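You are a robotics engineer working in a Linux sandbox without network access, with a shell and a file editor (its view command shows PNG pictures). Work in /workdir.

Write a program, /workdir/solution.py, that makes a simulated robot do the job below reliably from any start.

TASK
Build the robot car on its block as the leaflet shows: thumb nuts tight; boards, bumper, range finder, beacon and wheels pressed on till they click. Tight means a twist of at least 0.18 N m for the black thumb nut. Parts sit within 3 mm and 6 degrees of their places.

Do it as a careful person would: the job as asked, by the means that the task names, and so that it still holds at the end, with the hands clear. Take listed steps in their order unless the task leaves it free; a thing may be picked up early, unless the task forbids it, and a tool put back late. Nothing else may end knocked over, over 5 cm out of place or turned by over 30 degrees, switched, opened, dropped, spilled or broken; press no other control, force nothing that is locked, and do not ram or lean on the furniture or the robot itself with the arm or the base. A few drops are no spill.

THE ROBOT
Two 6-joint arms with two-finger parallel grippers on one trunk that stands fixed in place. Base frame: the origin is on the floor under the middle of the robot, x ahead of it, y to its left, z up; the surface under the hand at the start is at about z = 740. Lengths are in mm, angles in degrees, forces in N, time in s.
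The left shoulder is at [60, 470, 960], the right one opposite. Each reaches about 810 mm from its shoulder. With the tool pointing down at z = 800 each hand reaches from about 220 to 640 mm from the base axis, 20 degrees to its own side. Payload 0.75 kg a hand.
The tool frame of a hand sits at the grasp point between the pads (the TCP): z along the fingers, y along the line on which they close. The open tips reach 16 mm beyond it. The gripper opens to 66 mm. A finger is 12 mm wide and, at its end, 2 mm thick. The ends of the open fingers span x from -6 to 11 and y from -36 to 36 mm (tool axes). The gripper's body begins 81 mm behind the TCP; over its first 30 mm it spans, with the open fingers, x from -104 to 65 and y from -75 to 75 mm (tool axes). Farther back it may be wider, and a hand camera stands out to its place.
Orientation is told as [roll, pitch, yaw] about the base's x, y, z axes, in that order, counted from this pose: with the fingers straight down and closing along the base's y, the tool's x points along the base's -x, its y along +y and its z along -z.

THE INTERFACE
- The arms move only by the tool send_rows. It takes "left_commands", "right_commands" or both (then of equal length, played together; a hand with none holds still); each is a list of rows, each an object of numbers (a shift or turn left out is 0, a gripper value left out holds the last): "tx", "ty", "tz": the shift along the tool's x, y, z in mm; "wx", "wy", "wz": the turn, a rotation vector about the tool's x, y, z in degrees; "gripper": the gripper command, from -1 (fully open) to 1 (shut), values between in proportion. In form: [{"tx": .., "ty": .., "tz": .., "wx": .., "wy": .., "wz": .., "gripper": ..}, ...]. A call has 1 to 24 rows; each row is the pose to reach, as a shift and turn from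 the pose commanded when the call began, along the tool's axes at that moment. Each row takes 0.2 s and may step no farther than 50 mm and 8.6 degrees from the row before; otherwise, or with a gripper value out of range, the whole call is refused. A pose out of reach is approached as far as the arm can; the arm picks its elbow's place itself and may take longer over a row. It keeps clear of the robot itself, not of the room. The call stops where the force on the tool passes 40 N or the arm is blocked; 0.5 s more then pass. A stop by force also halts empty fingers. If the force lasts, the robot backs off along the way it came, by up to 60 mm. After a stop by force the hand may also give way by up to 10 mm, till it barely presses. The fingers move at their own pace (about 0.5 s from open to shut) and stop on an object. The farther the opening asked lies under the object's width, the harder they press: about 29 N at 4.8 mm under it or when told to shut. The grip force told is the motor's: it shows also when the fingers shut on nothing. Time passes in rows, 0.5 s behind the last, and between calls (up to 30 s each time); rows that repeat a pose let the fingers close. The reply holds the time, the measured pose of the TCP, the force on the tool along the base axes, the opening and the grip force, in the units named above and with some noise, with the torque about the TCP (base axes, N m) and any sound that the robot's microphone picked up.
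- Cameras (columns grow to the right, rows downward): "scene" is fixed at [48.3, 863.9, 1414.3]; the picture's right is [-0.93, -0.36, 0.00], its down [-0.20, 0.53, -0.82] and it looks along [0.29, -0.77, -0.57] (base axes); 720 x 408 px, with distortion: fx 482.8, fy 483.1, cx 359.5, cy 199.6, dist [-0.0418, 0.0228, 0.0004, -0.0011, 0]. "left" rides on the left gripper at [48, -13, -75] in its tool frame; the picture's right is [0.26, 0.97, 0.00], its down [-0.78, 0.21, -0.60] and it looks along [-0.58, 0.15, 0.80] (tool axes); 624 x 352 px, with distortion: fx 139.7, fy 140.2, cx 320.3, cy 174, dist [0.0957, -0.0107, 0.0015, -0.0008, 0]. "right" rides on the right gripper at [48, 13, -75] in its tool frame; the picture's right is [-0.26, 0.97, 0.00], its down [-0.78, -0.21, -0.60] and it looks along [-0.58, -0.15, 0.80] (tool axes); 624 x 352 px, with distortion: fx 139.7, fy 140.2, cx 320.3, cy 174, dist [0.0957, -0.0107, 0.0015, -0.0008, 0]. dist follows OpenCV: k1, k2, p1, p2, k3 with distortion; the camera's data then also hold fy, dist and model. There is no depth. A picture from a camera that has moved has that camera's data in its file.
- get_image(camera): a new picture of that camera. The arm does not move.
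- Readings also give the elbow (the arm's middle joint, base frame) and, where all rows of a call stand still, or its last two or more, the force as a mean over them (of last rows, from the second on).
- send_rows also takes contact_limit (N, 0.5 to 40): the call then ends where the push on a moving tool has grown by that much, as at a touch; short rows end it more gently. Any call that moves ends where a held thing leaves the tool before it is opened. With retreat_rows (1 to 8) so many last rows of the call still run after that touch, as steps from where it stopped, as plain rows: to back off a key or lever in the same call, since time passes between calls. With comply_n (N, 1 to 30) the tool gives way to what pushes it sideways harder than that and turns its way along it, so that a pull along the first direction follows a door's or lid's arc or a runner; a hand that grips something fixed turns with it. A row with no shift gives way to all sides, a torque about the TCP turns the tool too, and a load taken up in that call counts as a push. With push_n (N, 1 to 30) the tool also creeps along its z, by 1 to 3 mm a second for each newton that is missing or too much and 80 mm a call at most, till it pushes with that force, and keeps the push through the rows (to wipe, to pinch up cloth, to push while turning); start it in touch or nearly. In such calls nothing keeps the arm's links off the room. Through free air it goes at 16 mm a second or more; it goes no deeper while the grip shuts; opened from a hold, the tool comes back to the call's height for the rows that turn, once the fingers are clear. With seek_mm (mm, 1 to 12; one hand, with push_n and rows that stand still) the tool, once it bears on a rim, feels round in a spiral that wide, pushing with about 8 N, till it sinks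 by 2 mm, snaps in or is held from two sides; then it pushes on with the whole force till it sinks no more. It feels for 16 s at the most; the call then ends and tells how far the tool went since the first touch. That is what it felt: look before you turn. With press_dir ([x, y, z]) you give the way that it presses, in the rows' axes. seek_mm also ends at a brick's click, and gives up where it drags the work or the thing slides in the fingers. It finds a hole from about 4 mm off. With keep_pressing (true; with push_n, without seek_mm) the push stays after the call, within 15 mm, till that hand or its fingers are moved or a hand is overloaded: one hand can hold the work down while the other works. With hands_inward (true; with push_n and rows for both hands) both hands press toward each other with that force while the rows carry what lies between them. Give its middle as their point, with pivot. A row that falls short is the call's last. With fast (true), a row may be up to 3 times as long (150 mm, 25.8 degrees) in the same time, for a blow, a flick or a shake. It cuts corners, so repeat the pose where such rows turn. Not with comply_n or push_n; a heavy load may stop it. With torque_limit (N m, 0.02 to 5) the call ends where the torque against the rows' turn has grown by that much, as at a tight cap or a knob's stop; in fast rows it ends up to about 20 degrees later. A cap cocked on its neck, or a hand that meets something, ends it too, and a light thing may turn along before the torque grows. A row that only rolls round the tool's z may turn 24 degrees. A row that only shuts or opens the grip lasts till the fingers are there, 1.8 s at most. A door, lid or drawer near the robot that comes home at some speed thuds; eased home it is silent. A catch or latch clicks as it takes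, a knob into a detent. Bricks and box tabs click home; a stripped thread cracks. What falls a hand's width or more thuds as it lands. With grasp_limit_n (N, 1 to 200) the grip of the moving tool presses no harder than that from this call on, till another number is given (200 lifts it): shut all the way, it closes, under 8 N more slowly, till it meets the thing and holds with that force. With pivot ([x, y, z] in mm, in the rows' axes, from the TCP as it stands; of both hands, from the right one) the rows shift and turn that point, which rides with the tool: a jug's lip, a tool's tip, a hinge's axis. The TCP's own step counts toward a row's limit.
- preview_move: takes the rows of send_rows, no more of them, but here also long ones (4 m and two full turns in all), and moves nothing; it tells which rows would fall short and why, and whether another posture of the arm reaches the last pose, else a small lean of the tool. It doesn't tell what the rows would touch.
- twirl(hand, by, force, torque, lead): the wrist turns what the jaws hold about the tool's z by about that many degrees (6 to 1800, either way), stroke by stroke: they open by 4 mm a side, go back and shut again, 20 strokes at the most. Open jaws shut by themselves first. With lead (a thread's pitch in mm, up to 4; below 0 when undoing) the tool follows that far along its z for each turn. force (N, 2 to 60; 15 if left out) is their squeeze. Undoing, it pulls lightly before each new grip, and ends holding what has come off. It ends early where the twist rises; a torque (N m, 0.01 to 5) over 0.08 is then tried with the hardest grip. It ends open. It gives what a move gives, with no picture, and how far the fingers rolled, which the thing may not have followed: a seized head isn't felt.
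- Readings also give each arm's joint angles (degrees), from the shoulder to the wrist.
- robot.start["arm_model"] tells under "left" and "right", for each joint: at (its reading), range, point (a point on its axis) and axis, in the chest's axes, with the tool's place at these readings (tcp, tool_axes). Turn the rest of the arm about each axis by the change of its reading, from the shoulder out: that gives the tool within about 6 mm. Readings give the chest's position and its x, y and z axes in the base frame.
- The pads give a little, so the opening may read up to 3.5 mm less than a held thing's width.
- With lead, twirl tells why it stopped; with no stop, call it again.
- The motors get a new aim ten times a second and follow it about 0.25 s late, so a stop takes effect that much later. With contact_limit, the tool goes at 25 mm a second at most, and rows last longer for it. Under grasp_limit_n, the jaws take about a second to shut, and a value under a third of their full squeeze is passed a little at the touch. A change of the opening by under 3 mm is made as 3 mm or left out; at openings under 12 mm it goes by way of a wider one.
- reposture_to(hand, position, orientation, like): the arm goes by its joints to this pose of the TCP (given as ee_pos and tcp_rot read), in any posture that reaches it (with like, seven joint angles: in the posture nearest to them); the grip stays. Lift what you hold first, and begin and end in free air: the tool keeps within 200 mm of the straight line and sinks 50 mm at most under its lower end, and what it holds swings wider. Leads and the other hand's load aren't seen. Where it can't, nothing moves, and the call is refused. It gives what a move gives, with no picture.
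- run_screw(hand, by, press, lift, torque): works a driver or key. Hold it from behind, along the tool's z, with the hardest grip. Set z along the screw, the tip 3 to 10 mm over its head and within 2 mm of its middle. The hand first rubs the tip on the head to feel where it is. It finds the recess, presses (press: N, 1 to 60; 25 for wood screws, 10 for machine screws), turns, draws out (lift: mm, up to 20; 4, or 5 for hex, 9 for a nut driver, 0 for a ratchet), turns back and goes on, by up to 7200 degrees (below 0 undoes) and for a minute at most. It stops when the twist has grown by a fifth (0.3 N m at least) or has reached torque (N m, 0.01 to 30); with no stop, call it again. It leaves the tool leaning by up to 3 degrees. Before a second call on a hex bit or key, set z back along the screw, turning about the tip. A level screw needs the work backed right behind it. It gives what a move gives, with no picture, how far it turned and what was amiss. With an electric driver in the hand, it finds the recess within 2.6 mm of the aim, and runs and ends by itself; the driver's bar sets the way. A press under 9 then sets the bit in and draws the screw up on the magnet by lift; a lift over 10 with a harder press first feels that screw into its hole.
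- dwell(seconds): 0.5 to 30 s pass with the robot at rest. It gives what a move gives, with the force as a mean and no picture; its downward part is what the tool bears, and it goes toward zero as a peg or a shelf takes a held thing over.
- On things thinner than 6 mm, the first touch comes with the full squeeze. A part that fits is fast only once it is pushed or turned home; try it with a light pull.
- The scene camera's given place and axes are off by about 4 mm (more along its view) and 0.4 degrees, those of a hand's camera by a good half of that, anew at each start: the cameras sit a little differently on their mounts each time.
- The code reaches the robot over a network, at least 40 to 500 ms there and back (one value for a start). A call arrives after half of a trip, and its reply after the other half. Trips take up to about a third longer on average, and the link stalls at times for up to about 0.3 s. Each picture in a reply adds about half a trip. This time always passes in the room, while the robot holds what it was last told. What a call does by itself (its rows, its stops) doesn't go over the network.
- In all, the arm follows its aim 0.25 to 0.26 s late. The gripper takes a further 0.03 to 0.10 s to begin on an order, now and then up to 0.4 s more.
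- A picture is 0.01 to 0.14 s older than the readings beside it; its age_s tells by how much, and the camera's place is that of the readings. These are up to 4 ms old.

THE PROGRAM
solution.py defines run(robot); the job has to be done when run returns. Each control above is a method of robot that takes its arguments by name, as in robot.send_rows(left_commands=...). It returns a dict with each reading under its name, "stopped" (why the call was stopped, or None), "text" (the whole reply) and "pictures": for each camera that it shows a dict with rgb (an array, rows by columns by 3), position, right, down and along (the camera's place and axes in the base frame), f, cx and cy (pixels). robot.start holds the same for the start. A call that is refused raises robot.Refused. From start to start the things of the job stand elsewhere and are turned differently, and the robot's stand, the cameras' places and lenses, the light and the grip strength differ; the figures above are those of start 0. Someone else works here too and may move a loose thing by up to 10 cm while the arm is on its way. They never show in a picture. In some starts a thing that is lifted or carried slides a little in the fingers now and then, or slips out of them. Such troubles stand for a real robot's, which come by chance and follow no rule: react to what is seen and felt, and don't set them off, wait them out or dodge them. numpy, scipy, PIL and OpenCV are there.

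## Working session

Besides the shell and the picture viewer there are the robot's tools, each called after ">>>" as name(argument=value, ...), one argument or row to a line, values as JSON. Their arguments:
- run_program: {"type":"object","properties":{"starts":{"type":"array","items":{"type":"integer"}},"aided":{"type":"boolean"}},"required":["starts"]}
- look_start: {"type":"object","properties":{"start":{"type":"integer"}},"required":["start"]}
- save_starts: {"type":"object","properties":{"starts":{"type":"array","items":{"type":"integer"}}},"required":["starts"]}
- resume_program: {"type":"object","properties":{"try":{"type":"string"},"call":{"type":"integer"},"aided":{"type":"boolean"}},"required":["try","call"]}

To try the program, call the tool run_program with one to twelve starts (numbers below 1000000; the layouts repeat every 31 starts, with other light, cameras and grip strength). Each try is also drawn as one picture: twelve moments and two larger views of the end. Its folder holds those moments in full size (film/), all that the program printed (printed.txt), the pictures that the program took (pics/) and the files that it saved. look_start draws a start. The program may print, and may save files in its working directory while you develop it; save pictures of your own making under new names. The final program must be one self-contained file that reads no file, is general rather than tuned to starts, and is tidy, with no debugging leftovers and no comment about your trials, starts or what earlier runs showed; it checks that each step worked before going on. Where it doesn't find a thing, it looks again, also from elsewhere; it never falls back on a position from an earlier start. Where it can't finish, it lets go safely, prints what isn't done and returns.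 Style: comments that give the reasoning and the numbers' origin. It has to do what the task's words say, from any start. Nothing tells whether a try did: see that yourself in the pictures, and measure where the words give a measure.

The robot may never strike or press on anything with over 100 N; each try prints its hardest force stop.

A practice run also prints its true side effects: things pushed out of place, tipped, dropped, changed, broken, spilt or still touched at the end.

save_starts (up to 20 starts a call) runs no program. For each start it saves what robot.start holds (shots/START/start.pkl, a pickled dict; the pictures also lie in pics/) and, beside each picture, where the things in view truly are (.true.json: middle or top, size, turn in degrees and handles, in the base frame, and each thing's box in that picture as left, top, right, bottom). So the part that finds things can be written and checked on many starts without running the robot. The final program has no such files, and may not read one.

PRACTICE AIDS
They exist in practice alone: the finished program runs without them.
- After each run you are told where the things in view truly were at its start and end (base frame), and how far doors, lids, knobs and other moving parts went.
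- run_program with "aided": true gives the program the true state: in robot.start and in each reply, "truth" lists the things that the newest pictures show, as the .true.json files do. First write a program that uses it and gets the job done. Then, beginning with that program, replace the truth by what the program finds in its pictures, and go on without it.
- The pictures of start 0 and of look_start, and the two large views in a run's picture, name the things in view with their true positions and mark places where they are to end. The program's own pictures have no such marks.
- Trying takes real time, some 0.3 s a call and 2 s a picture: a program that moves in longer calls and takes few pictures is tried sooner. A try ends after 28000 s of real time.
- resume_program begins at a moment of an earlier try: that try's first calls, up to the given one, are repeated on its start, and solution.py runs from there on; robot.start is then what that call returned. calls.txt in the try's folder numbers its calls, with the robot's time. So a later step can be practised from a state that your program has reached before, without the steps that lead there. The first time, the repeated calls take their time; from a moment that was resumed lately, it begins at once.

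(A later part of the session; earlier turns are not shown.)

```bash
cd /workdir && cat src/e_arm.py src/f_kit.py
```

```text
# ----------------------------------------------------------------------------------------------
# An arm. Its joints are: waist, shoulder, elbow, forearm roll, wrist pitch, tool roll.
# ----------------------------------------------------------------------------------------------

SHOULDERS = {"left": np.array([60.0, 470.0, 960.0]), "right": np.array([60.0, -470.0, 960.0])}
UPPER_ARM, FOREARM, HAND, BEND = 305.85, 300.0, 199.7, 11.23      # from robot.start["arm_model"]
DOWN = np.diag([-1.0, 1.0, -1.0])                                 # the tool at roll, pitch, yaw 0
# Just inside the joints' ranges. The elbow also keeps off the stretched arm and the wrist pitch off
# zero, where the robot would be free to flip the posture.
LOWEST, HIGHEST = np.array([-170, -95, 24, -168, 20, -168]), np.array([170, 69.5, 170, 168, 120, 168])
JOINT_PACE = np.array([7, 4.5, 8, 12, 12, 16])      # degrees a row; faster moves trip the force stop
ROW_SHIFT, ROW_TURN, MOST_ROWS = 45.0, 7.7, 24      # 90 % of what a row may step
# By how many degrees each joint usually trails its aim, measured in free air: by its sag, and by
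# its friction against the way it went. At the shoulder both grow with the arm's reach.
LAG = np.array([[0, 0.11], [-1.3, 0.91], [-0.36, 0.36], [0, 0.26], [-0.05, 0.17], [0, 0.2]])
LAG_SPREAD = np.array([[0.02, 0.02], [0.12, 0.08], [0.08, 0.08], [0.15, 0.07], [0.12, 0.05], [0.08, 0.06]])
SCATTER = np.array([0.45, 0.45, 0.45, 0.12, 0.12, 0.12])      # of where the tool comes to rest
STIFFNESS = np.array([43, 265, 227, 10.4, 37, 10.4])          # N m per radian
FULLY_OPEN = 66.0
PLATFORM = (182, 878)       # x and z of its front edge, with the room that preview_move asks for


def links(side, q):
    """A point on each joint's axis, the axes, and the tool's pose."""
    waist = turn(Z * q[0])
    upper, fore = waist @ turn(Y * (q[1] + BEND)), waist @ turn(Y * (q[1] + q[2]))
    rolled = fore @ turn(Z * q[3])
    R = rolled @ turn(Y * q[4]) @ turn(Z * q[5])
    shoulder = SHOULDERS[side]
    elbow = shoulder + UPPER_ARM * upper[:, 2]
    wrist = elbow + FOREARM * fore[:, 2]
    return (np.array([shoulder, shoulder, elbow, wrist, wrist, wrist]),
            np.array([Z, waist[:, 1], waist[:, 1], fore[:, 2], rolled[:, 1], R[:, 2]]),
            pose(wrist + HAND * R[:, 2], R))


def forward(side, q):
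    return links(side, q)[2]


def backward(side, T):
    """The joint angles of a tool pose, or of an array of them, with the elbow up."""
    x, y, z = np.moveaxis(T[..., :3, 3] - HAND * T[..., :3, 2] - SHOULDERS[side], -1, 0)
    elbow = np.arccos(np.clip((x * x + y * y + z * z - UPPER_ARM ** 2 - FOREARM ** 2) / (2 * UPPER_ARM * FOREARM), -1, 1))
    upper = np.arctan2(np.hypot(x, y), z) - np.arctan2(FOREARM * np.sin(elbow), UPPER_ARM + FOREARM * np.cos(elbow))
    waist = np.arctan2(y, x)
    cw, sw, cp, sp = np.cos(waist), np.sin(waist), np.cos(upper + elbow), np.sin(upper + elbow)
    under, beside, along = (np.stack(v, -1) for v in ((cw * cp, sw * cp, -sp), (-sw, cw, 0 * cw), (cw * sp, sw * sp, cp)))
    tool = np.einsum("...i,...ij->j...", along, T[..., :3, :3])
    roll = np.arctan2((beside * T[..., :3, 2]).sum(-1), (under * T[..., :3, 2]).sum(-1))
    q = np.stack([waist, upper, elbow, roll, np.arccos(np.clip(tool[2], -1, 1)), np.arctan2(tool[1], -tool[0])], -1)
    return np.degrees(q) + (0, -BEND, BEND, 0, 0, 0)


def twists(side, q):
    """The six-step of the tool per degree of each joint, as columns."""
    points, axes, T = links(side, q)
    return np.r_[(np.radians(np.cross(axes, T[:3, 3] - points)) @ T[:3, :3]).T, (axes @ T[:3, :3]).T]


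def leaning(side, position, lean=0.0, spin=0.0):
    """A tool pose whose fingers point down and, by lean, away from the shoulder."""
    away = heading(np.array(position) - SHOULDERS[side])
    return pose(position, turn(Z * away) @ turn(Y * -lean) @ DOWN @ turn(Z * spin))


def camera_pose(picture):
    u, _, v = np.linalg.svd(np.array([picture["right"], picture["down"], picture["along"]], float).T)
    return pose(picture["position"], u @ v)


class Arm:
    """Moves the true tool, not the one that the motors tell of.

    A Kalman filter learns the difference from every picture. Its state is: an offset of each
    joint, a shift of the base, a fixed step at the tool (the camera's mount) and a step that only
    holds near the present posture. A second filter learns each joint's sag and friction, so that
    a move can be aimed beyond its goal by just what the joint will stay behind.
    """

    LOCAL = np.array([0.4, 0.4, 0.4, 0.1, 0.1, 0.1])      # what joint offsets leave unexplained
    UNKNOWN = np.r_[[4, 2, 2, 2, 2, 2], [30, 30, 6], [1, 1, 1, 0.3, 0.3, 0.3], LOCAL]

    def __init__(self, robot, side):
        self.robot, self.side = robot, side
        self.forget()
        self.lag, self.lag_covariance = LAG.ravel().copy(), np.diag(LAG_SPREAD.ravel() ** 2)
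        self.tool = Node("tool", np.eye(4))
        self.fingers = [Node("finger", np.eye(4), finger_model(s), self.tool) for s in SIDES]
        self.q, self.balance, self.blur = None, np.ones(3), 1.1
        self.read(robot.start)
        self.aim, self.held = self.q.copy(), None
        self.told_mount = inverse(forward(side, self.q)) @ camera_pose(robot.start["pictures"][side])
        self.camera = Node("camera", self.told_mount, parent=self.tool)

    # What the readings mean.

    def forget(self):
        self.error, self.covariance = np.zeros(21), np.diag(self.UNKNOWN ** 2)

    def true_pose(self, q):
        e = self.error
        return shifted(forward(self.side, q + e[:6]), e[6:9]) @ step(e[9:15] + e[15:])

    def joints(self, T):
        """The readings at which the true tool has the pose T."""
        e = self.error
        return backward(self.side, pose(-e[6:9]) @ T @ inverse(step(e[9:15] + e[15:]))) - e[:6]

    def reaches(self, T, margin=0.0):
        q = self.joints(T)
        return np.all((q > LOWEST + margin) & (q < HIGHEST - margin), -1)

    def over_platform(self, q, points):
        """How far these points of the tool keep from the arms' platform, as the robot reckons it."""
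        return (apply(forward(self.side, q), points)[:, ::2] - PLATFORM).max(1).min()

    def read(self, reply):
        angles = Rotation.from_euler("xyz", reply[self.side + "_tcp_rot"], degrees=True)
        self.reply, self.width = reply, reply[self.side + "_grip_width"]
        self.stand(backward(self.side, pose(reply[self.side + "_ee_pos"], angles.as_matrix() @ DOWN)), self.width)

    def stand(self, q, width):
        """Put the nodes where they are at these readings. The local error fades over 40 degrees."""
        if self.q is not None:
            kept = np.r_[np.ones(15), np.full(6, np.exp(-norm(q - self.q) / 40))]
            self.error *= kept
            self.covariance = self.covariance * np.outer(kept, kept) + np.diag((1 - kept ** 2) * self.UNKNOWN ** 2)
        self.q, self.tool.T = q, self.true_pose(q)
        for s, finger in zip(SIDES, self.fingers):
            finger.T = flat(0, s * width / 2, 0)

    def look(self):
        picture = self.robot.get_image(camera=self.side)["pictures"][self.side]
        self.stand(backward(self.side, camera_pose(picture) @ inverse(self.told_mount)), self.width)
        return picture

    def view(self, picture=None):
        return View(picture or self.look(), self.camera, self.balance, self.blur)

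    def sight(self, view, nodes, free, wanted, reaches=(6, 3), guess=None):
        """Fit a picture with the tool free too, and learn from where the tool turns out to be."""
        before = self.true_pose(self.q)
        J = np.c_[twists(self.side, self.q + self.error[:6]), np.r_[before[:3, :3].T, np.zeros((3, 3))],
                  np.eye(6), np.eye(6)]
        S = J @ self.covariance @ J.T
        self.tool.expected, self.tool.covariance = before, S
        self.tool.T = before if guess is None else guess
        agreement = fit([view], nodes, [self.tool] + free, wanted, reaches)
        gain = self.covariance @ J.T @ np.linalg.inv(S)
        self.covariance = self.covariance - gain @ (S - self.tool.covariance) @ gain.T
        for _ in range(3):
            self.error = self.error + gain @ step_of(inverse(self.true_pose(self.q)) @ self.tool.T)
        return agreement

    # Moving.

    def anchor(self):
        """Make the commanded pose known again: rows count from it, and no reading tells it."""
        self.aim = self.q + self.trailing(self.q, np.zeros(6)) @ self.lag
        T = forward(self.side, self.aim)
        angles = Rotation.from_matrix(T[:3, :3] @ DOWN).as_euler("xyz", degrees=True)
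        self.read(self.robot.reposture_to(hand=self.side, position=T[:3, 3].tolist(), orientation=angles.tolist(),
                                          like=list(map(float, self.reply[self.side + "_joint angles"]))))

    def send(self, aims, width=None, **options):
        """Send joint aims as rows. Returns why the robot stopped, or None."""
        for first in range(0, len(aims), MOST_ROWS):
            part, origin = aims[first:first + MOST_ROWS], inverse(forward(self.side, self.aim))
            rows = [dict(zip(("tx", "ty", "tz", "wx", "wy", "wz"), step_of(origin @ forward(self.side, q)).tolist()))
                    for q in part]
            if width is not None:
                for row in rows:
                    row["gripper"] = float(np.clip(1 - 2 * width / FULLY_OPEN, -1, 1))
            self.read(self.robot.send_rows(**{self.side + "_commands": rows}, **options))
            self.aim = np.array(part[-1])
            if stopped := self.reply["stopped"] or ("out of reach" if "out of reach" in self.reply["text"] else None):
                self.anchor()
                return stopped
        return None

    def follow(self, path, pace=1.0, width=None, free=True, **options):
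        """Run through a list of joint readings, easing in and out. In free air, learn from the end."""
        path = np.array(path)
        if (path[-1] < LOWEST - 4).any() or (path[-1] > HIGHEST + (4, 0.7, 4, 4, 4, 4)).any():
            return "out of reach"
        poses = [forward(self.side, q) for q in path]
        steps = np.abs([step_of(inverse(a) @ b) for a, b in zip(poses, poses[1:])])
        rows = np.max([np.linalg.norm(steps[:, :3], axis=1) / ROW_SHIFT, np.linalg.norm(steps[:, 3:], axis=1) / ROW_TURN,
                       (np.abs(np.diff(path, axis=0)) / JOINT_PACE).max(1)], 0)
        times = np.r_[0, np.cumsum(rows + 1e-6)] / (0.9 * pace)
        count = int(np.ceil(times[-1] + min(2.5, 1.5 * times[-1])))
        speed = np.minimum(3, np.minimum(np.arange(1, count + 1), np.arange(count, 0, -1)))
        at = np.cumsum(speed) / speed.sum() * times[-1]
        aims, last, way = [] if width is None else [self.aim], self.q, np.zeros(6)      # the jaws move first
        ahead = self.aim - self.q
        for q in np.array([np.interp(at, times, joint) for joint in path.T]).T:
            moves = np.abs(q - last) > 0.04
            way = np.where(moves, np.sign(q - last), way)
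            ahead = np.where(moves, self.trailing(q, way) @ self.lag, ahead)
            last = np.where(moves, q, last)
            aims.append(np.minimum(last + ahead, HIGHEST + (6, 0.3, 6, 6, 5, 6)))
        travel = norm((path[-1] - path[0])[:5])
        self.lag_covariance += np.diag((LAG_SPREAD * (1, 0.4)).ravel() ** 2) * (0.01 + travel / 100)
        stopped = self.send(aims + aims[-1:], width, **options)
        if free and not stopped:
            self.learn_lag(way)
        return stopped

    def learn_lag(self, way):
        """Each joint that has moved now trails its aim by its sag and half its dead band."""
        moved = np.nonzero(way)[0]
        H = self.trailing(self.q, way)[moved]
        to_joints = np.linalg.inv(twists(self.side, self.q))[moved] * SCATTER
        S = H @ self.lag_covariance @ H.T + to_joints @ to_joints.T + np.eye(len(moved)) * 0.06 ** 2
        gain = self.lag_covariance @ H.T @ np.linalg.inv(S)
        surprise = (self.aim - self.q)[moved] - H @ self.lag
        if surprise @ np.linalg.solve(S, surprise) < 25:          # else something was touched
            self.lag += gain @ surprise
            self.lag_covariance -= gain @ H @ self.lag_covariance

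    def trailing(self, q, way):
        """The matrix that turns the lag's twelve numbers into degrees at each joint."""
        points, _, T = links(self.side, q)
        masses = np.array([points[2], points[3], T[:3, 3] - 130 * T[:3, 2]]) - points[0]
        lever = (masses @ turn(Z * q[0])[:, 0]) @ (0.6, 0.55, 1.0) / 1000      # 1 near the full reach
        rows = np.c_[np.ones(6), way]
        rows[1] *= lever, 0.17 + 0.83 * lever
        return block_diag(*rows)

    def motions(self, q, point):
        """The shift of a point of the room that rides with the tool, and the turn, per degree of each joint."""
        points, axes, _ = links(self.side, q + self.error[:6])
        return np.r_[np.radians(np.cross(axes, point - self.error[6:9] - points)).T, axes.T]

    def bearing(self, q, point, force):
        """How far beyond q the joints have to aim for the tool to push with a force at a point."""
        return np.degrees(np.degrees(self.motions(q, point)[:3].T @ force / 1000) / STIFFNESS)

    def arc(self, goal, start=None):
        """The path on which all joints turn evenly."""
        return np.linspace(self.q if start is None else self.joints(start), self.joints(goal), 16)

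    def line(self, goal, start=None):
        """The path on which the tool goes straight."""
        start = self.true_pose(self.q) if start is None else start
        six = step_of(inverse(start) @ goal)
        return np.array([self.joints(start @ step(six * share)) for share in np.linspace(0, 1, 12)])

    def miss(self, goal, point=(0, 0, 0)):
        """How far a point of the tool is from where it would be at the goal, in the room's axes."""
        return apply(goal, point) - apply(self.tool.T, point)

    def settle(self, goal, tolerance=(0.3, 0.3, 0.6), point=(0, 0, 0), tries=6, free=True):
        for _ in range(tries):
            if norm(self.miss(goal, point) / tolerance) < 1 and norm(turn_of(inverse(goal) @ self.tool.T)) < 0.7:
                return True
            if self.follow(self.line(goal), 0.4, free=free):
                return False
        return norm(self.miss(goal, point) / tolerance) < 1

    def grip(self, width, **options):
        return self.send([self.aim], width, **options)


# ----------------------------------------------------------------------------------------------
# The parts: their places in the car and where they can be gripped.
# ----------------------------------------------------------------------------------------------

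CHASSIS_TOP = 783.8
DECK_TOP = 44.5
ON_BACK = turn(Y * -90)
PINCH = np.array([2.6, 0.0, 14.0])      # the middle of the fingertips' faces, in the tool's axes


class Grip:
    """A pose of the tool in a part's frame, the width held there and the opening to come with."""

    def __init__(self, T, width, spare, cost):
        self.T, self.width, self.opening, self.cost = T, width, min(width + spare, FULLY_OPEN), cost


def pinches(axis, width, places, spare=14.0, cost=0.0):
    """All grips that close along an axis on one of these places; the first place is the best."""
    grips = []
    for place, y, angle in itertools.product(places, (axis, -axis), range(0, 360, 6)):
        z = turn(axis * angle) @ (Y if axis[2] else Z)
        R = np.c_[np.cross(y, z), y, z]
        grips.append(Grip(pose(place - R @ PINCH, R), width, spare, cost + 0.04 * norm(np.subtract(place, places[0]))))
    return grips


class Part(Node):
    """seat is its place on the chassis, and entry how far above that it meets its guides or stud.
    It looks the same every period degrees about its axis (0: it is round). lying is how it is
    turned when it lies on the table as it came, on a stand if it is raised."""

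    def __init__(self, name, solids, seat, entry, grips, period=360, axis=Z, clicks=False, lying=np.eye(3), raised=0.0):
        super().__init__(name, np.eye(4), solids)
        self.seat, self.entry, self.grips, self.period, self.axis = flat(*seat), entry, grips, period, axis
        self.clicks, self.lying, self.raised = clicks, lying, raised
        self.skin = surface(solids, 90)
        self.size = np.sqrt(self.skin[3] * len(self.skin[0]))
        self.found = self.fitted = False

    def resting(self, R):
        """Its pose when it lies on the table, turned by R, with its middle over the origin."""
        return pose((*-(R @ self.middle)[:2], TABLE_TOP + self.raised - (self.corners @ R[2]).min()), R)

    def twins(self, T):
        return [T @ pose(R=turn(self.axis * angle)) for angle in range(0, 360, self.period or 12)]


def spread(xs, ys, zs):
    return list(itertools.product(xs, ys, zs))


def kit():
    """In the leaflet's order."""
    motor = pinches(Y, 18.2, [(4, 0, 14), (9, 0, 16)]) + pinches(Z, 21.6, [(6, 0, 11)], cost=1)
    nut = pinches(Y, 25.4, [(0, 0, 10)])
    wheel = pinches(Y, 25.4, [(0, 0, 27)])
    # The deck is wider than the jaws. They take the range finder's guides, which lie nearly in line
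    # with its weight, and as low down as the lean allows: the guides are only 5 mm high.
    # The camera has to be on the outer side, or the deck would hide the car from it.
    deck = [grip for grip in pinches(X, 22.1, spread([-102.55], (13.2, -13.2), (7.1, 7.7, 8.3, 8.9)), spare=8)
            if grip.T[1, 0] * apply(grip.T, PINCH)[1] > 0]
    for grip in deck:
        grip.cost = apply(grip.T, PINCH)[2] - 7.1
    return [
        Part("left motor", motor_model(1), (57.65, 42, 0), 8, motor),
        Part("right motor", motor_model(-1), (57.65, -42, 0), 8, motor),
        Part("cell pack", cells_model(), (5, 0, 0), 9, pinches(X, 29.6, spread([0], (0, 10, -10), [17]))
             + pinches(Y, 57.8, [(0, 0, 17)], cost=1) + pinches(Z, 29.6, [(0, 0, 15)], cost=1), 180),
        Part("motor clamp", clamp_model(), (75, 0, 17), 40,
             pinches(X, 22.4, spread([0], (0, 12, -12, 24, -24), (5.5, 7))), 180),
        Part("bumper", bumper_model(), (-102, 0, 0), 5, pinches(X, 17.5, spread([-2], (0, 12, -12), [13]))
             + pinches(Z, 19.8, [(0, 0, 10)], cost=1), clicks=True),
        Part("driver board", driver_model(), (-41, 0, 0), 6, pinches(X, 43, spread([0], [0], (4, 5.5)))
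             + pinches(Y, 43, spread([0], [0], (4, 5.5))), clicks=True),
        Part("long spacer", spacer_model(40), (-75, 0, 0), 57, pinches(Y, 15.6, [(0, 0, 28), (0, 0, 20)]), 0),
        Part("short spacer", spacer_model(13), (75, 0, 27), 30, pinches(Y, 15.6, [(0, 0, 7.5)]), 0),
        Part("deck", deck_model(), (0, 0, 40), 17, deck, raised=20),
        Part("front nut", nut_model(), (-75, 0, DECK_TOP), 12.5, nut, 0),
        Part("rear nut", nut_model(), (75, 0, DECK_TOP), 12.5, nut, 0),
        Part("controller board", controller_model(), (27.2, 0, DECK_TOP), 5,
             pinches(X, 60.6, spread([0], (0, 10, -10, 20, -20), (4.5, 6))), clicks=True),
        Part("breadboard", breadboard_model(), (-35.85, 0, DECK_TOP), 5,
             pinches(X, 44, spread([0], (0, 6, -6, 12, -12), (5.5, 7))), clicks=True),
        Part("battery", battery_model(), (101.15, 0, DECK_TOP), 18, pinches(Y, 26, [(0, 0, 32), (0, 0, 25), (0, 0, 39)])
             + pinches(X, 17, [(0, 0, 32), (0, 0, 25)]), 180),
        Part("beacon", beacon_model(), (-74.8, -30, DECK_TOP), 5, pinches(Y, 16.2, [(0, 0, 20)]), 0,
             clicks=True, lying=ON_BACK),
        Part("range finder", finder_model(), (-103.2, 0, DECK_TOP), 5, pinches(Y, 44.8, [(2, 0, 18.2)]),
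             clicks=True, lying=ON_BACK),
        Part("left wheel", wheel_model(1), (78.7, 70, 11), 7, wheel, 0, Y, clicks=True),
        Part("right wheel", wheel_model(-1), (78.7, -70, 11), 7, wheel, 0, Y, clicks=True)]
```

```bash
cd /workdir && cat src/g_bench.py src/h_plan.py
```

```text
# ----------------------------------------------------------------------------------------------
# The bench: calibrating both arms on the chassis and finding the parts.
# ----------------------------------------------------------------------------------------------

# Poses of the right hand as (place, lean, spin); the left hand mirrors them. From the overview the
# middle of the table shows clear of the fingers; the survey's views together cover its own half.
PARKED = ((280, -470, 1000), 0, 0)
OVERVIEW = ((400, -110, 975), 28, -55)
SURVEY = (((520, -200, 930), 0, -120), ((440, -440, 930), 0, -100), ((300, -220, 930), 0, 0),
          ((280, -120, 930), 0, 60), ((560, -80, 930), 35, 120), ((600, -360, 930), 35, 120),
          ((440, -400, 930), 20, 120))
TABLE_AREA = (200, 800), (-580, 580)       # y from the chassis, which stands in the table's middle
AGREES = 0.2            # edges of the right model agree by 0.3 to 0.8, those of a wrong one by about 0.1
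ON_TABLE = (6, 6, 0.3, 0.2, 0.2, 8)        # how a thing found on the table may be off: in x, y and yaw


class Failed(Exception):
    """A step didn't work, for the reason given."""


def station(side, place, lean, spin):
    mirror = 1 if side == "right" else -1
    return leaning(side, np.multiply(place, (1, mirror, 1)), lean, spin * mirror)


class Bench:
    """What is known of the room. Its frame is the base's as the first arm reads it over the chassis."""

    def __init__(self, robot):
        self.arms = [Arm(robot, side) for side in ("right", "left")]
        self.table = Node("table", np.eye(4), [box((190, 920), (-620, 620), (700, TABLE_TOP), TABLE)])
        self.chassis = Node("chassis", np.eye(4), chassis_model())
        self.block = Node("block", np.eye(4), block_model(), self.chassis)
        self.studs = Node("studs", np.eye(4), stud_model(), self.chassis)
        self.leaflet = Node("leaflet", np.eye(4), leaflet_model())
        self.fixed = [self.table]
        self.unseen = [Node("shanks", np.eye(4), [rod((s * 75, 0), 3.1, (0, 44), LIGHT) for s in SIDES], self.chassis)]
        self.parts = kit()

    def part(self, name):
        return next(p for p in self.parts if p.name == name)

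    def known(self):
        return self.fixed + [p for p in self.parts if p.found]

    def car(self):
        return [self.block, self.chassis] + [p for p in self.parts if p.fitted]

    def viewpoint(self, arm, target, away, spin):
        """The most upright pose from which the target shows just clear of the fingertips."""
        for lean in range(0, 60, 5):
            R = leaning(arm.side, target, lean, spin)[:3, :3]
            T = pose(target - R @ (35, 0, away), R)
            if arm.reaches(T, 3):
                return T
        return None

    def adapt(self, arm, picture):
        """Learn a camera's colour cast from the table, and its mount and blur from the fingers."""
        e = Evidence(arm.view(picture), [self.table], arm.fingers)
        index, shows = e.pixels(apply(inverse(e.view.camera.T), lattice((300, 640), (-400, 400), 10) + Z * TABLE_TOP))
        arm.balance = arm.balance * TABLE / np.median(e.view.image.reshape(-1, 3)[index[shows]], 0)
        view, across = arm.view(picture), range(-6, 7, 2)
        arm.camera.expect((4, 4, 6, 0.05, 0.05, 0.05))
        snap(view, arm.fingers, arm.fingers, arm.camera,
             np.array(list(itertools.product(across, across, range(-12, 13, 2), [0], [0], [0])), float), 24)
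        fit([view], arm.fingers, [arm.camera], arm.fingers, (12, 8, 5, 3))

        def likeness(blur):
            view.blur = blur
            best = np.sort(Edges(view, arm.fingers, arm.fingers, 2).correlation.max(1))
            return best[-len(best) // 3:].mean()

        arm.blur = max((0.7, 0.9, 1.2, 1.5, 1.9), key=likeness)

    def sight_car(self, arm, view, reaches=(6, 3), guess=None):
        agreement = arm.sight(view, self.known() + arm.fingers, [], self.car(), reaches, guess)
        return agreement[self.chassis][0]

    def calibrate(self, arm):
        """Find the chassis, then look at it in different postures to part the joints' offsets."""
        place, lean, spin = OVERVIEW
        for shift in ((0, 0, 0), (-40, 30, 20), (40, -30, 0)):
            arm.follow(arm.arc(station(arm.side, np.add(place, shift), lean, spin)), width=FULLY_OPEN)
            picture = arm.look()
            self.adapt(arm, picture)
            view = arm.view(picture)
            score, T = search([Evidence(view, [self.table], arm.fingers)], surface(self.chassis.solids, 300),
                              [flat(0, 0, CHASSIS_TOP)], range(-12, 13, 6), lattice((420, 640), (-170, 170), 6))
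            if T is None:
                continue
            if self.chassis not in self.fixed:
                self.chassis.T, self.table.T = flat(*T[:3, 3]), flat(0, T[1, 3], 0)
                self.fixed += [self.block, self.chassis, self.studs]
            # First by its outline alone: from far off, one guide would be taken for the next.
            outline = [self.block, Node("plate", np.eye(4), self.chassis.solids[:2], self.chassis)]
            arm.sight(view, [self.table] + outline + arm.fingers, [], outline, (20, 20, 14, 10, 6),
                      self.chassis.T @ inverse(T) @ arm.tool.T)
            arm.covariance = np.diag(arm.UNKNOWN ** 2)      # that step was too long to be linear
            agreement = self.sight_car(arm, view, (6, 4, 3))
            note("chassis", arm.side, score, step_of(T), agreement, arm.error[:9], arm.blur)
            if agreement > 0.25:
                break
            arm.forget()
        else:
            raise Failed("the chassis wasn't found")
        evidence = [Evidence(view, self.known(), arm.fingers)]
        across = wrap(heading(self.chassis.T[:3, 3] - SHOULDERS[arm.side]) + 90, 180)
        for spin in (-across, 180 - across):
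            T = self.viewpoint(arm, self.chassis.T[:3, 3], 130, wrap(spin))
            if T is not None:
                evidence.append(self.glance(arm, T, (10, 6, 3)))
        return evidence

    def glance(self, arm, T, reaches=(5, 3)):
        arm.follow(arm.arc(T), width=FULLY_OPEN)
        view, before = arm.view(), arm.tool.T
        agreement = self.sight_car(arm, view, reaches)
        note("glance", arm.side, agreement, step_of(inverse(before) @ arm.tool.T))
        return Evidence(view, self.known(), arm.fingers)

    def park(self, arm):
        arm.follow(arm.arc(station(arm.side, *PARKED)))

    def survey(self):
        evidence = []
        for arm in self.arms:
            arm.anchor()
        self.park(self.arms[1])
        for arm in self.arms:
            evidence += self.calibrate(arm)
            evidence += [self.glance(arm, station(arm.side, *s)) for s in SURVEY]
            self.park(arm)
        return evidence

    def fit_on_table(self, node, T, evidence, reaches=(5, 3), count=3):
        """Put a thing where a search saw it and fit it to the nearest pictures that show it."""
        node.T, node.parent = T, None
        middle = apply(T, node.middle)
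        showing = [e.view for e in evidence if e.pixels(apply(inverse(e.view.camera.T), middle))[1]]
        views = sorted(showing, key=lambda view: norm(view.camera.T[:3, 3] - middle))[:count]
        node.expect(ON_TABLE, pose(middle))
        return fit(views, [n for n in self.known() if n is not node] + [node], [node], [node], reaches)[node][0]

    def explain(self, node, evidence):
        for e in evidence:
            e.explain(self.known(), e.view.window([node], 4))

    def find_leaflet(self, evidence):
        """Its lower edge is a line with bare table before it and at its ends, and none behind it."""
        cells = lattice((540, 900), (-540, 540), 6)
        odd = oddness(evidence, cells + Z * (TABLE_TOP + 2)).reshape(61, -1)
        behind = lattice((6, 30), (-204, 204), 12)
        bare = np.vstack([lattice((-18, -6), (-204, 204), 12), lattice((0, 12), (-246, -222), 6),
                          lattice((0, 12), (222, 246), 6)])
        shifts, best = lattice((620, 800), (-240, 240), 6), (0.3, None)
        for yaw in range(-24, 25, 2):
            at = [((shifts[:, None] + apply(flat(0, 0, 0, yaw), p) - cells[0]) / 6 + 0.5).astype(int) for p in (behind, bare)]
            inside, outside = (odd[i[..., 0].clip(0, 60), i[..., 1]].mean(1) for i in at)
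            k = (inside - outside).argmax()
            best = max(best, (inside[k] - outside[k], flat(*shifts[k, :2], TABLE_TOP, yaw)), key=lambda b: b[0])
        if best[1] is not None:
            agreement = self.fit_on_table(self.leaflet, best[1], evidence, (10, 6, 4), 5)
            note("leaflet", best[0], agreement, step_of(best[1]), step_of(self.leaflet.T))
            self.fixed.append(self.leaflet)
            self.explain(self.leaflet, evidence)

    def guess(self, part, evidence, shifts):
        """Search for a part; returns its score and pose."""
        upright = part.period == 0 and (part.lying @ part.axis)[2] > 0.9
        return search(evidence, part.skin, [part.resting(part.lying)], [0] if upright else range(0, part.period or 360, 15), shifts)

    def confirm(self, part, T, evidence):
        """Fit a guess, and the same turned end for end. The part counts as found if its edges agree."""
        middle, fits = pose(apply(T, part.middle)), []
        for yaw in (0, 180) if part.period == 360 else (0,):
            agreement = self.fit_on_table(part, middle @ flat(0, 0, 0, yaw) @ inverse(middle) @ T, evidence)
            fits.append((agreement, part.T))
        part.agreement, part.T = max(fits, key=lambda f: f[0])
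        part.found = part.agreement > AGREES
        if part.found:
            self.explain(part, evidence)
        return part.found

    def find_all(self, evidence):
        """What explains the most comes first, so that no small part is seen in a corner of a big one."""
        self.find_leaflet(evidence)
        shifts = {part: lattice(*TABLE_AREA, 5) + Y * self.chassis.T[1, 3] for part in self.parts}
        guesses, tries = {}, dict.fromkeys(self.parts, 4)
        while wanted := [p for p in self.parts if not p.found and tries[p]]:
            for part in wanted:
                if part not in guesses:
                    guesses[part] = self.guess(part, evidence, shifts[part])
            part = max(wanted, key=lambda p: (guesses[p][0] - 0.15) * p.size)
            part.score, T = guesses.pop(part)
            tries[part] -= 1
            if T is None:
                tries[part] = 0
            elif self.confirm(part, T, evidence):
                guesses = {p: g for p, g in guesses.items() if g[1] is None
                           or norm(apply(g[1], p.middle) - part.centre()) > (p.size + part.size) / 2}
            else:
                note("not", part.name, part.score, part.agreement, T[:3, 3])
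                shifts[part] = shifts[part][np.linalg.norm((shifts[part] - apply(T, part.middle))[:, :2], axis=1) > 20]
        for kind in ("motor", "wheel"):                       # each lies on the side that it goes on
            left, right = self.part("left " + kind), self.part("right " + kind)
            if left.found and right.found and left.centre()[1] < right.centre()[1]:
                left.T, right.T = right.T, left.T


# ----------------------------------------------------------------------------------------------
# Planning: which hand takes a part how, and where it is set down if one grip can't do it all.
# ----------------------------------------------------------------------------------------------

def finger_points(s):
    """Points on a finger: rings round the wedge, close together at its tip, and some on the rest."""
    wedge, *rest = finger_model(s)
    tip, waist = wedge.corners[[0, 1, 3, 2]], wedge.corners[[4, 5, 7, 6]]
    rings = [tip + (waist - tip) * share for share in (0, 0.05, 0.1, 0.17, 0.25, 0.35, 0.47, 0.6, 0.8, 1)]
    return np.vstack([ring + (np.roll(ring, 1, 0) - ring) * share for ring in rings for share in (0, 1 / 3, 2 / 3)]
                     + [surface(rest, 60)[0]] + [solid.corners for solid in rest])


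# The rail, the hand camera, the housing opposite it and the wrist, within the span that the task tells.
BODY = [box((-25, 25), (-75, 75), (-111, -81), DARK), box((25, 66), (-30, 30), (-111, -70), DARK),
        box((-104, -25), (-35, 35), (-135, -90), DARK), box((-35, 35), (-35, 35), (-240, -111), DARK)]
FINGER_POINTS = [finger_points(s) for s in SIDES]
BODY_POINTS = np.vstack([surface(BODY, 200)[0]] + [solid.corners for solid in BODY])
STEEPEST = 62.0         # degrees from upright; beyond it the rail meets the table
RELEASE = 5.0           # mm that the jaws open to let go
LIFT, HOVER = 22.0, 14.0    # mm that a part is lifted off the table, and held over its entry
NUT_PLAY = 6.0          # mm that the jaws open to go back round a nut
NUT_TRAVEL = 6.0        # mm over the deck at which a nut's thread takes; its pitch is 1 mm
STANDOFF = 45.0         # mm from which the hand looks at a thing and comes in


def hand_points(opening):
    """The hand's outside, and the room each point needs: more, the farther it is from the tips."""
    points = np.vstack([p + Y * s * opening / 2 for s, p in zip(SIDES, FINGER_POINTS)] + [BODY_POINTS])
    return points, np.minimum(0.06 * (16 - points[:, 2]), 7)


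def clearance(obstacles, points, margins=0.0, enough=15.0):
    """The least room between these points and the obstacles, beyond the margins."""
    margins, least = np.broadcast_to(margins, len(points)), enough
    for node in obstacles:
        p = apply(inverse(node.world()), points)
        near = np.maximum(node.low - p, p - node.high).max(1) - margins < least
        if near.any():
            least = min(least, (distance(node.solids, p[near]) - margins[near]).min())
    return least


def backed(T, by):
    return T @ flat(0, 0, -by)


def strain(arm, tools, rise):
    """How awkward it is for an arm to take these poses and to rise from them; inf if it can't.
    Near the stretched arm a millimetre takes degrees of the shoulder, which has the most friction."""
    raised = tools.copy()
    raised[..., 2, 3] += rise
    q = arm.joints(np.array([tools, raised]))
    lean = np.degrees(np.arccos(np.clip(-tools[..., 2, 2], -1, 1)))
    room = np.minimum(q - LOWEST, HIGHEST - q).min((0, -1))
    cost = ((lean / 45) ** 2 + (q[0, ..., 5] / 250) ** 2 + 5 / (np.abs(room) + 1)
            + 4 * np.exp((LOWEST[2] - q[..., 2].min(0)) / 12))
    return np.where((lean < STEEPEST) & (room > 1.2), cost, np.inf)


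class Leg:
    """One hand carries a part, held by a grip, from one pose to another."""

    def __init__(self, arm, grip, start, end, last):
        self.arm, self.grip, self.start, self.end, self.last = arm, grip, start, end, last


def cheapest(arms, part, stops, goals, obstacles):
    """The first leg of the cheapest chain of up to three from where the part is to one of the goals.

    cost holds a row for each pose of the part and a column for each hand and grip. Room for the
    hand is dear to work out, so it is only added where the cheapest chain passes.
    """
    starts = part.twins(part.world())
    poses = np.array(starts + stops + goals)
    kind = np.repeat([0, 1, 2], [len(starts), len(stops), len(goals)])
    tools = poses[:, None] @ np.array([grip.T for grip in part.grips])
    outline = hand_points(30)[0]
    outline = outline[ConvexHull(outline).vertices]
    above = (tools[..., 2, :3] @ outline.T).min(-1) + tools[..., 2, 3] > TABLE_TOP
    rise = np.where(kind == 2, part.entry + HOVER, LIFT)[:, None]
    cost = np.hstack([np.where(above, strain(arm, tools, rise), np.inf) + [grip.cost for grip in part.grips]
                      for arm in arms])
    checked = np.zeros(tools.shape[:2], bool)
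    ghost = Node("ghost", np.eye(4), part.solids)
    while True:
        total, trail, best = np.where(kind == 0, 0.0, np.inf), [], (np.inf, 0, 0)
        for depth in range(3 if stops else 1):
            taken = total[:, None] + cost
            left = taken.min(0) + cost + 3                       # each leg is a risk of its own
            trail.append((taken.argmin(0), left.argmin(1)))
            total = left.min(1)
            end = np.where(kind == 2, total, np.inf).argmin()
            best = min(best, (total[end] if kind[end] == 2 else np.inf, depth, end))
            total[kind != 1] = np.inf
        if not np.isfinite(best[0]):
            return np.inf, None
        chain, end = [], best[2]
        for came_from, held_by in trail[best[1]::-1]:
            chain.append((came_from[held_by[end]], held_by[end], end))
            end = chain[-1][0]
        fresh = {(row, column % len(part.grips)) for a, column, b in chain for row in (a, b)
                 if not checked[row, column % len(part.grips)]}
        if not fresh:
            a, column, b = chain[-1]
            arm, grip = divmod(column, len(part.grips))
            return best[0], Leg(arms[arm], part.grips[grip], poses[a], poses[b], kind[b] == 2)
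        for row, k in fresh:
            grip, ghost.T = part.grips[k], poses[row]
            points, margins = hand_points(min(grip.opening, grip.width + RELEASE) if kind[row] == 2 else grip.opening)
            swept = np.vstack([apply(backed(tools[row, k], by), points) for by in (0, 20, STANDOFF)])
            room = clearance(obstacles, swept, np.tile(margins, 3), 4.0)
            own = clearance([ghost], swept, 0.0, 4.0)
            cost[row, k::len(part.grips)] += np.inf if min(room, own) < 0.3 else 0.25 * (4 - room) + max(1.5 - own, 0)
            for i, arm in enumerate(arms):
                if arm.over_platform(arm.joints(tools[row, k]), np.vstack([points, points - Z * STANDOFF])) < 3:
                    cost[row, k + i * len(part.grips)] = np.inf
            checked[row, k] = True


def free_spots(part, obstacles, count=3):
    """Places on the table, near both arms, with room for the part and the fingers round it."""
    radius = norm((part.high - part.low)) / 2 + 12
    ring = np.array([(*p, TABLE_TOP + z) for r in np.arange(5, radius + 8, 8) for p in circle((0, 0), r, 24) for z in (4, 22)])
    places = lattice((270, 450), (-195, 195), 15)
    worth = np.array([clearance(obstacles, ring + place, 0.0, 40.0) for place in places])
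    worth = np.where(worth > 0, worth - 0.12 * np.linalg.norm(places - (330, 0, 0), axis=1), -np.inf)
    spots = []
    while len(spots) < count and np.isfinite(worth.max()):
        spots.append(places[worth.argmax()])
        worth[np.linalg.norm(places - spots[-1], axis=1) < 60] = -np.inf
    return spots


def plan(arms, part, seat, obstacles):
    """The next leg of a part's way to its seat. obstacles[0] is the table."""
    cost, leg = cheapest(arms, part, [], part.twins(seat), obstacles)
    if cost > 9.5:                                               # two legs cost 9 or so at best
        rests = [part.world()[:3, :3]] + ([np.eye(3)] if part.world()[2, 2] < 0.7 and part.axis[2] else [])
        stops = [flat(*spot, yaw) @ shifted(part.resting(R), -Z * part.raised) for spot in free_spots(part, obstacles[1:])
                 for R in rests for yaw in range(0, 360, 15)]
        cost, leg = cheapest(arms, part, stops, part.twins(seat), obstacles)
    return cost, leg


def stroke(arms, nut, seat, obstacles):
    """The hand, the grip and the yaws with which a nut on its stud can be turned farthest at a time.

    A hand that has to lean to reach the nut swings round it on a cone.
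    """
    yaws, best = np.arange(0, -720, -4), (0, None)
    turns = np.array([seat @ flat(0, 0, 0, yaw) for yaw in yaws])
    points, margins = hand_points(nut.grips[0].width + NUT_PLAY)
    for grip in sorted((g for g in nut.grips if g.T[2, 2] < -0.5 and g.T[1, 1] > 0), key=lambda g: g.T[2, 2]):
        tools = turns @ grip.T
        for arm in arms:
            good = strain(arm, tools, NUT_TRAVEL + 6) < 3.2
            if min(good.sum() * 2, 300) <= best[0]:
                continue
            room = [ok and clearance(obstacles, apply(T, points), margins, 1.0) >= 1
                    for ok, T in zip(good[:90], tools)]
            good &= np.tile(room, 2)
            joined = good[1:] & good[:-1] & (np.abs(np.diff(arm.joints(tools), axis=0)).max(1) < 15)
            ends = np.nonzero(np.diff(np.r_[0, joined, 0]))[0].reshape(-1, 2)
            for first, last in ends:
                spare = max(last - first - 75, 0) // 2
                run = yaws[first + spare:last + 1 - spare]
                best = max(best, (min(run[0] - run[-1], 300), (arm, grip, run)), key=lambda b: b[0])
    return best[1]
```

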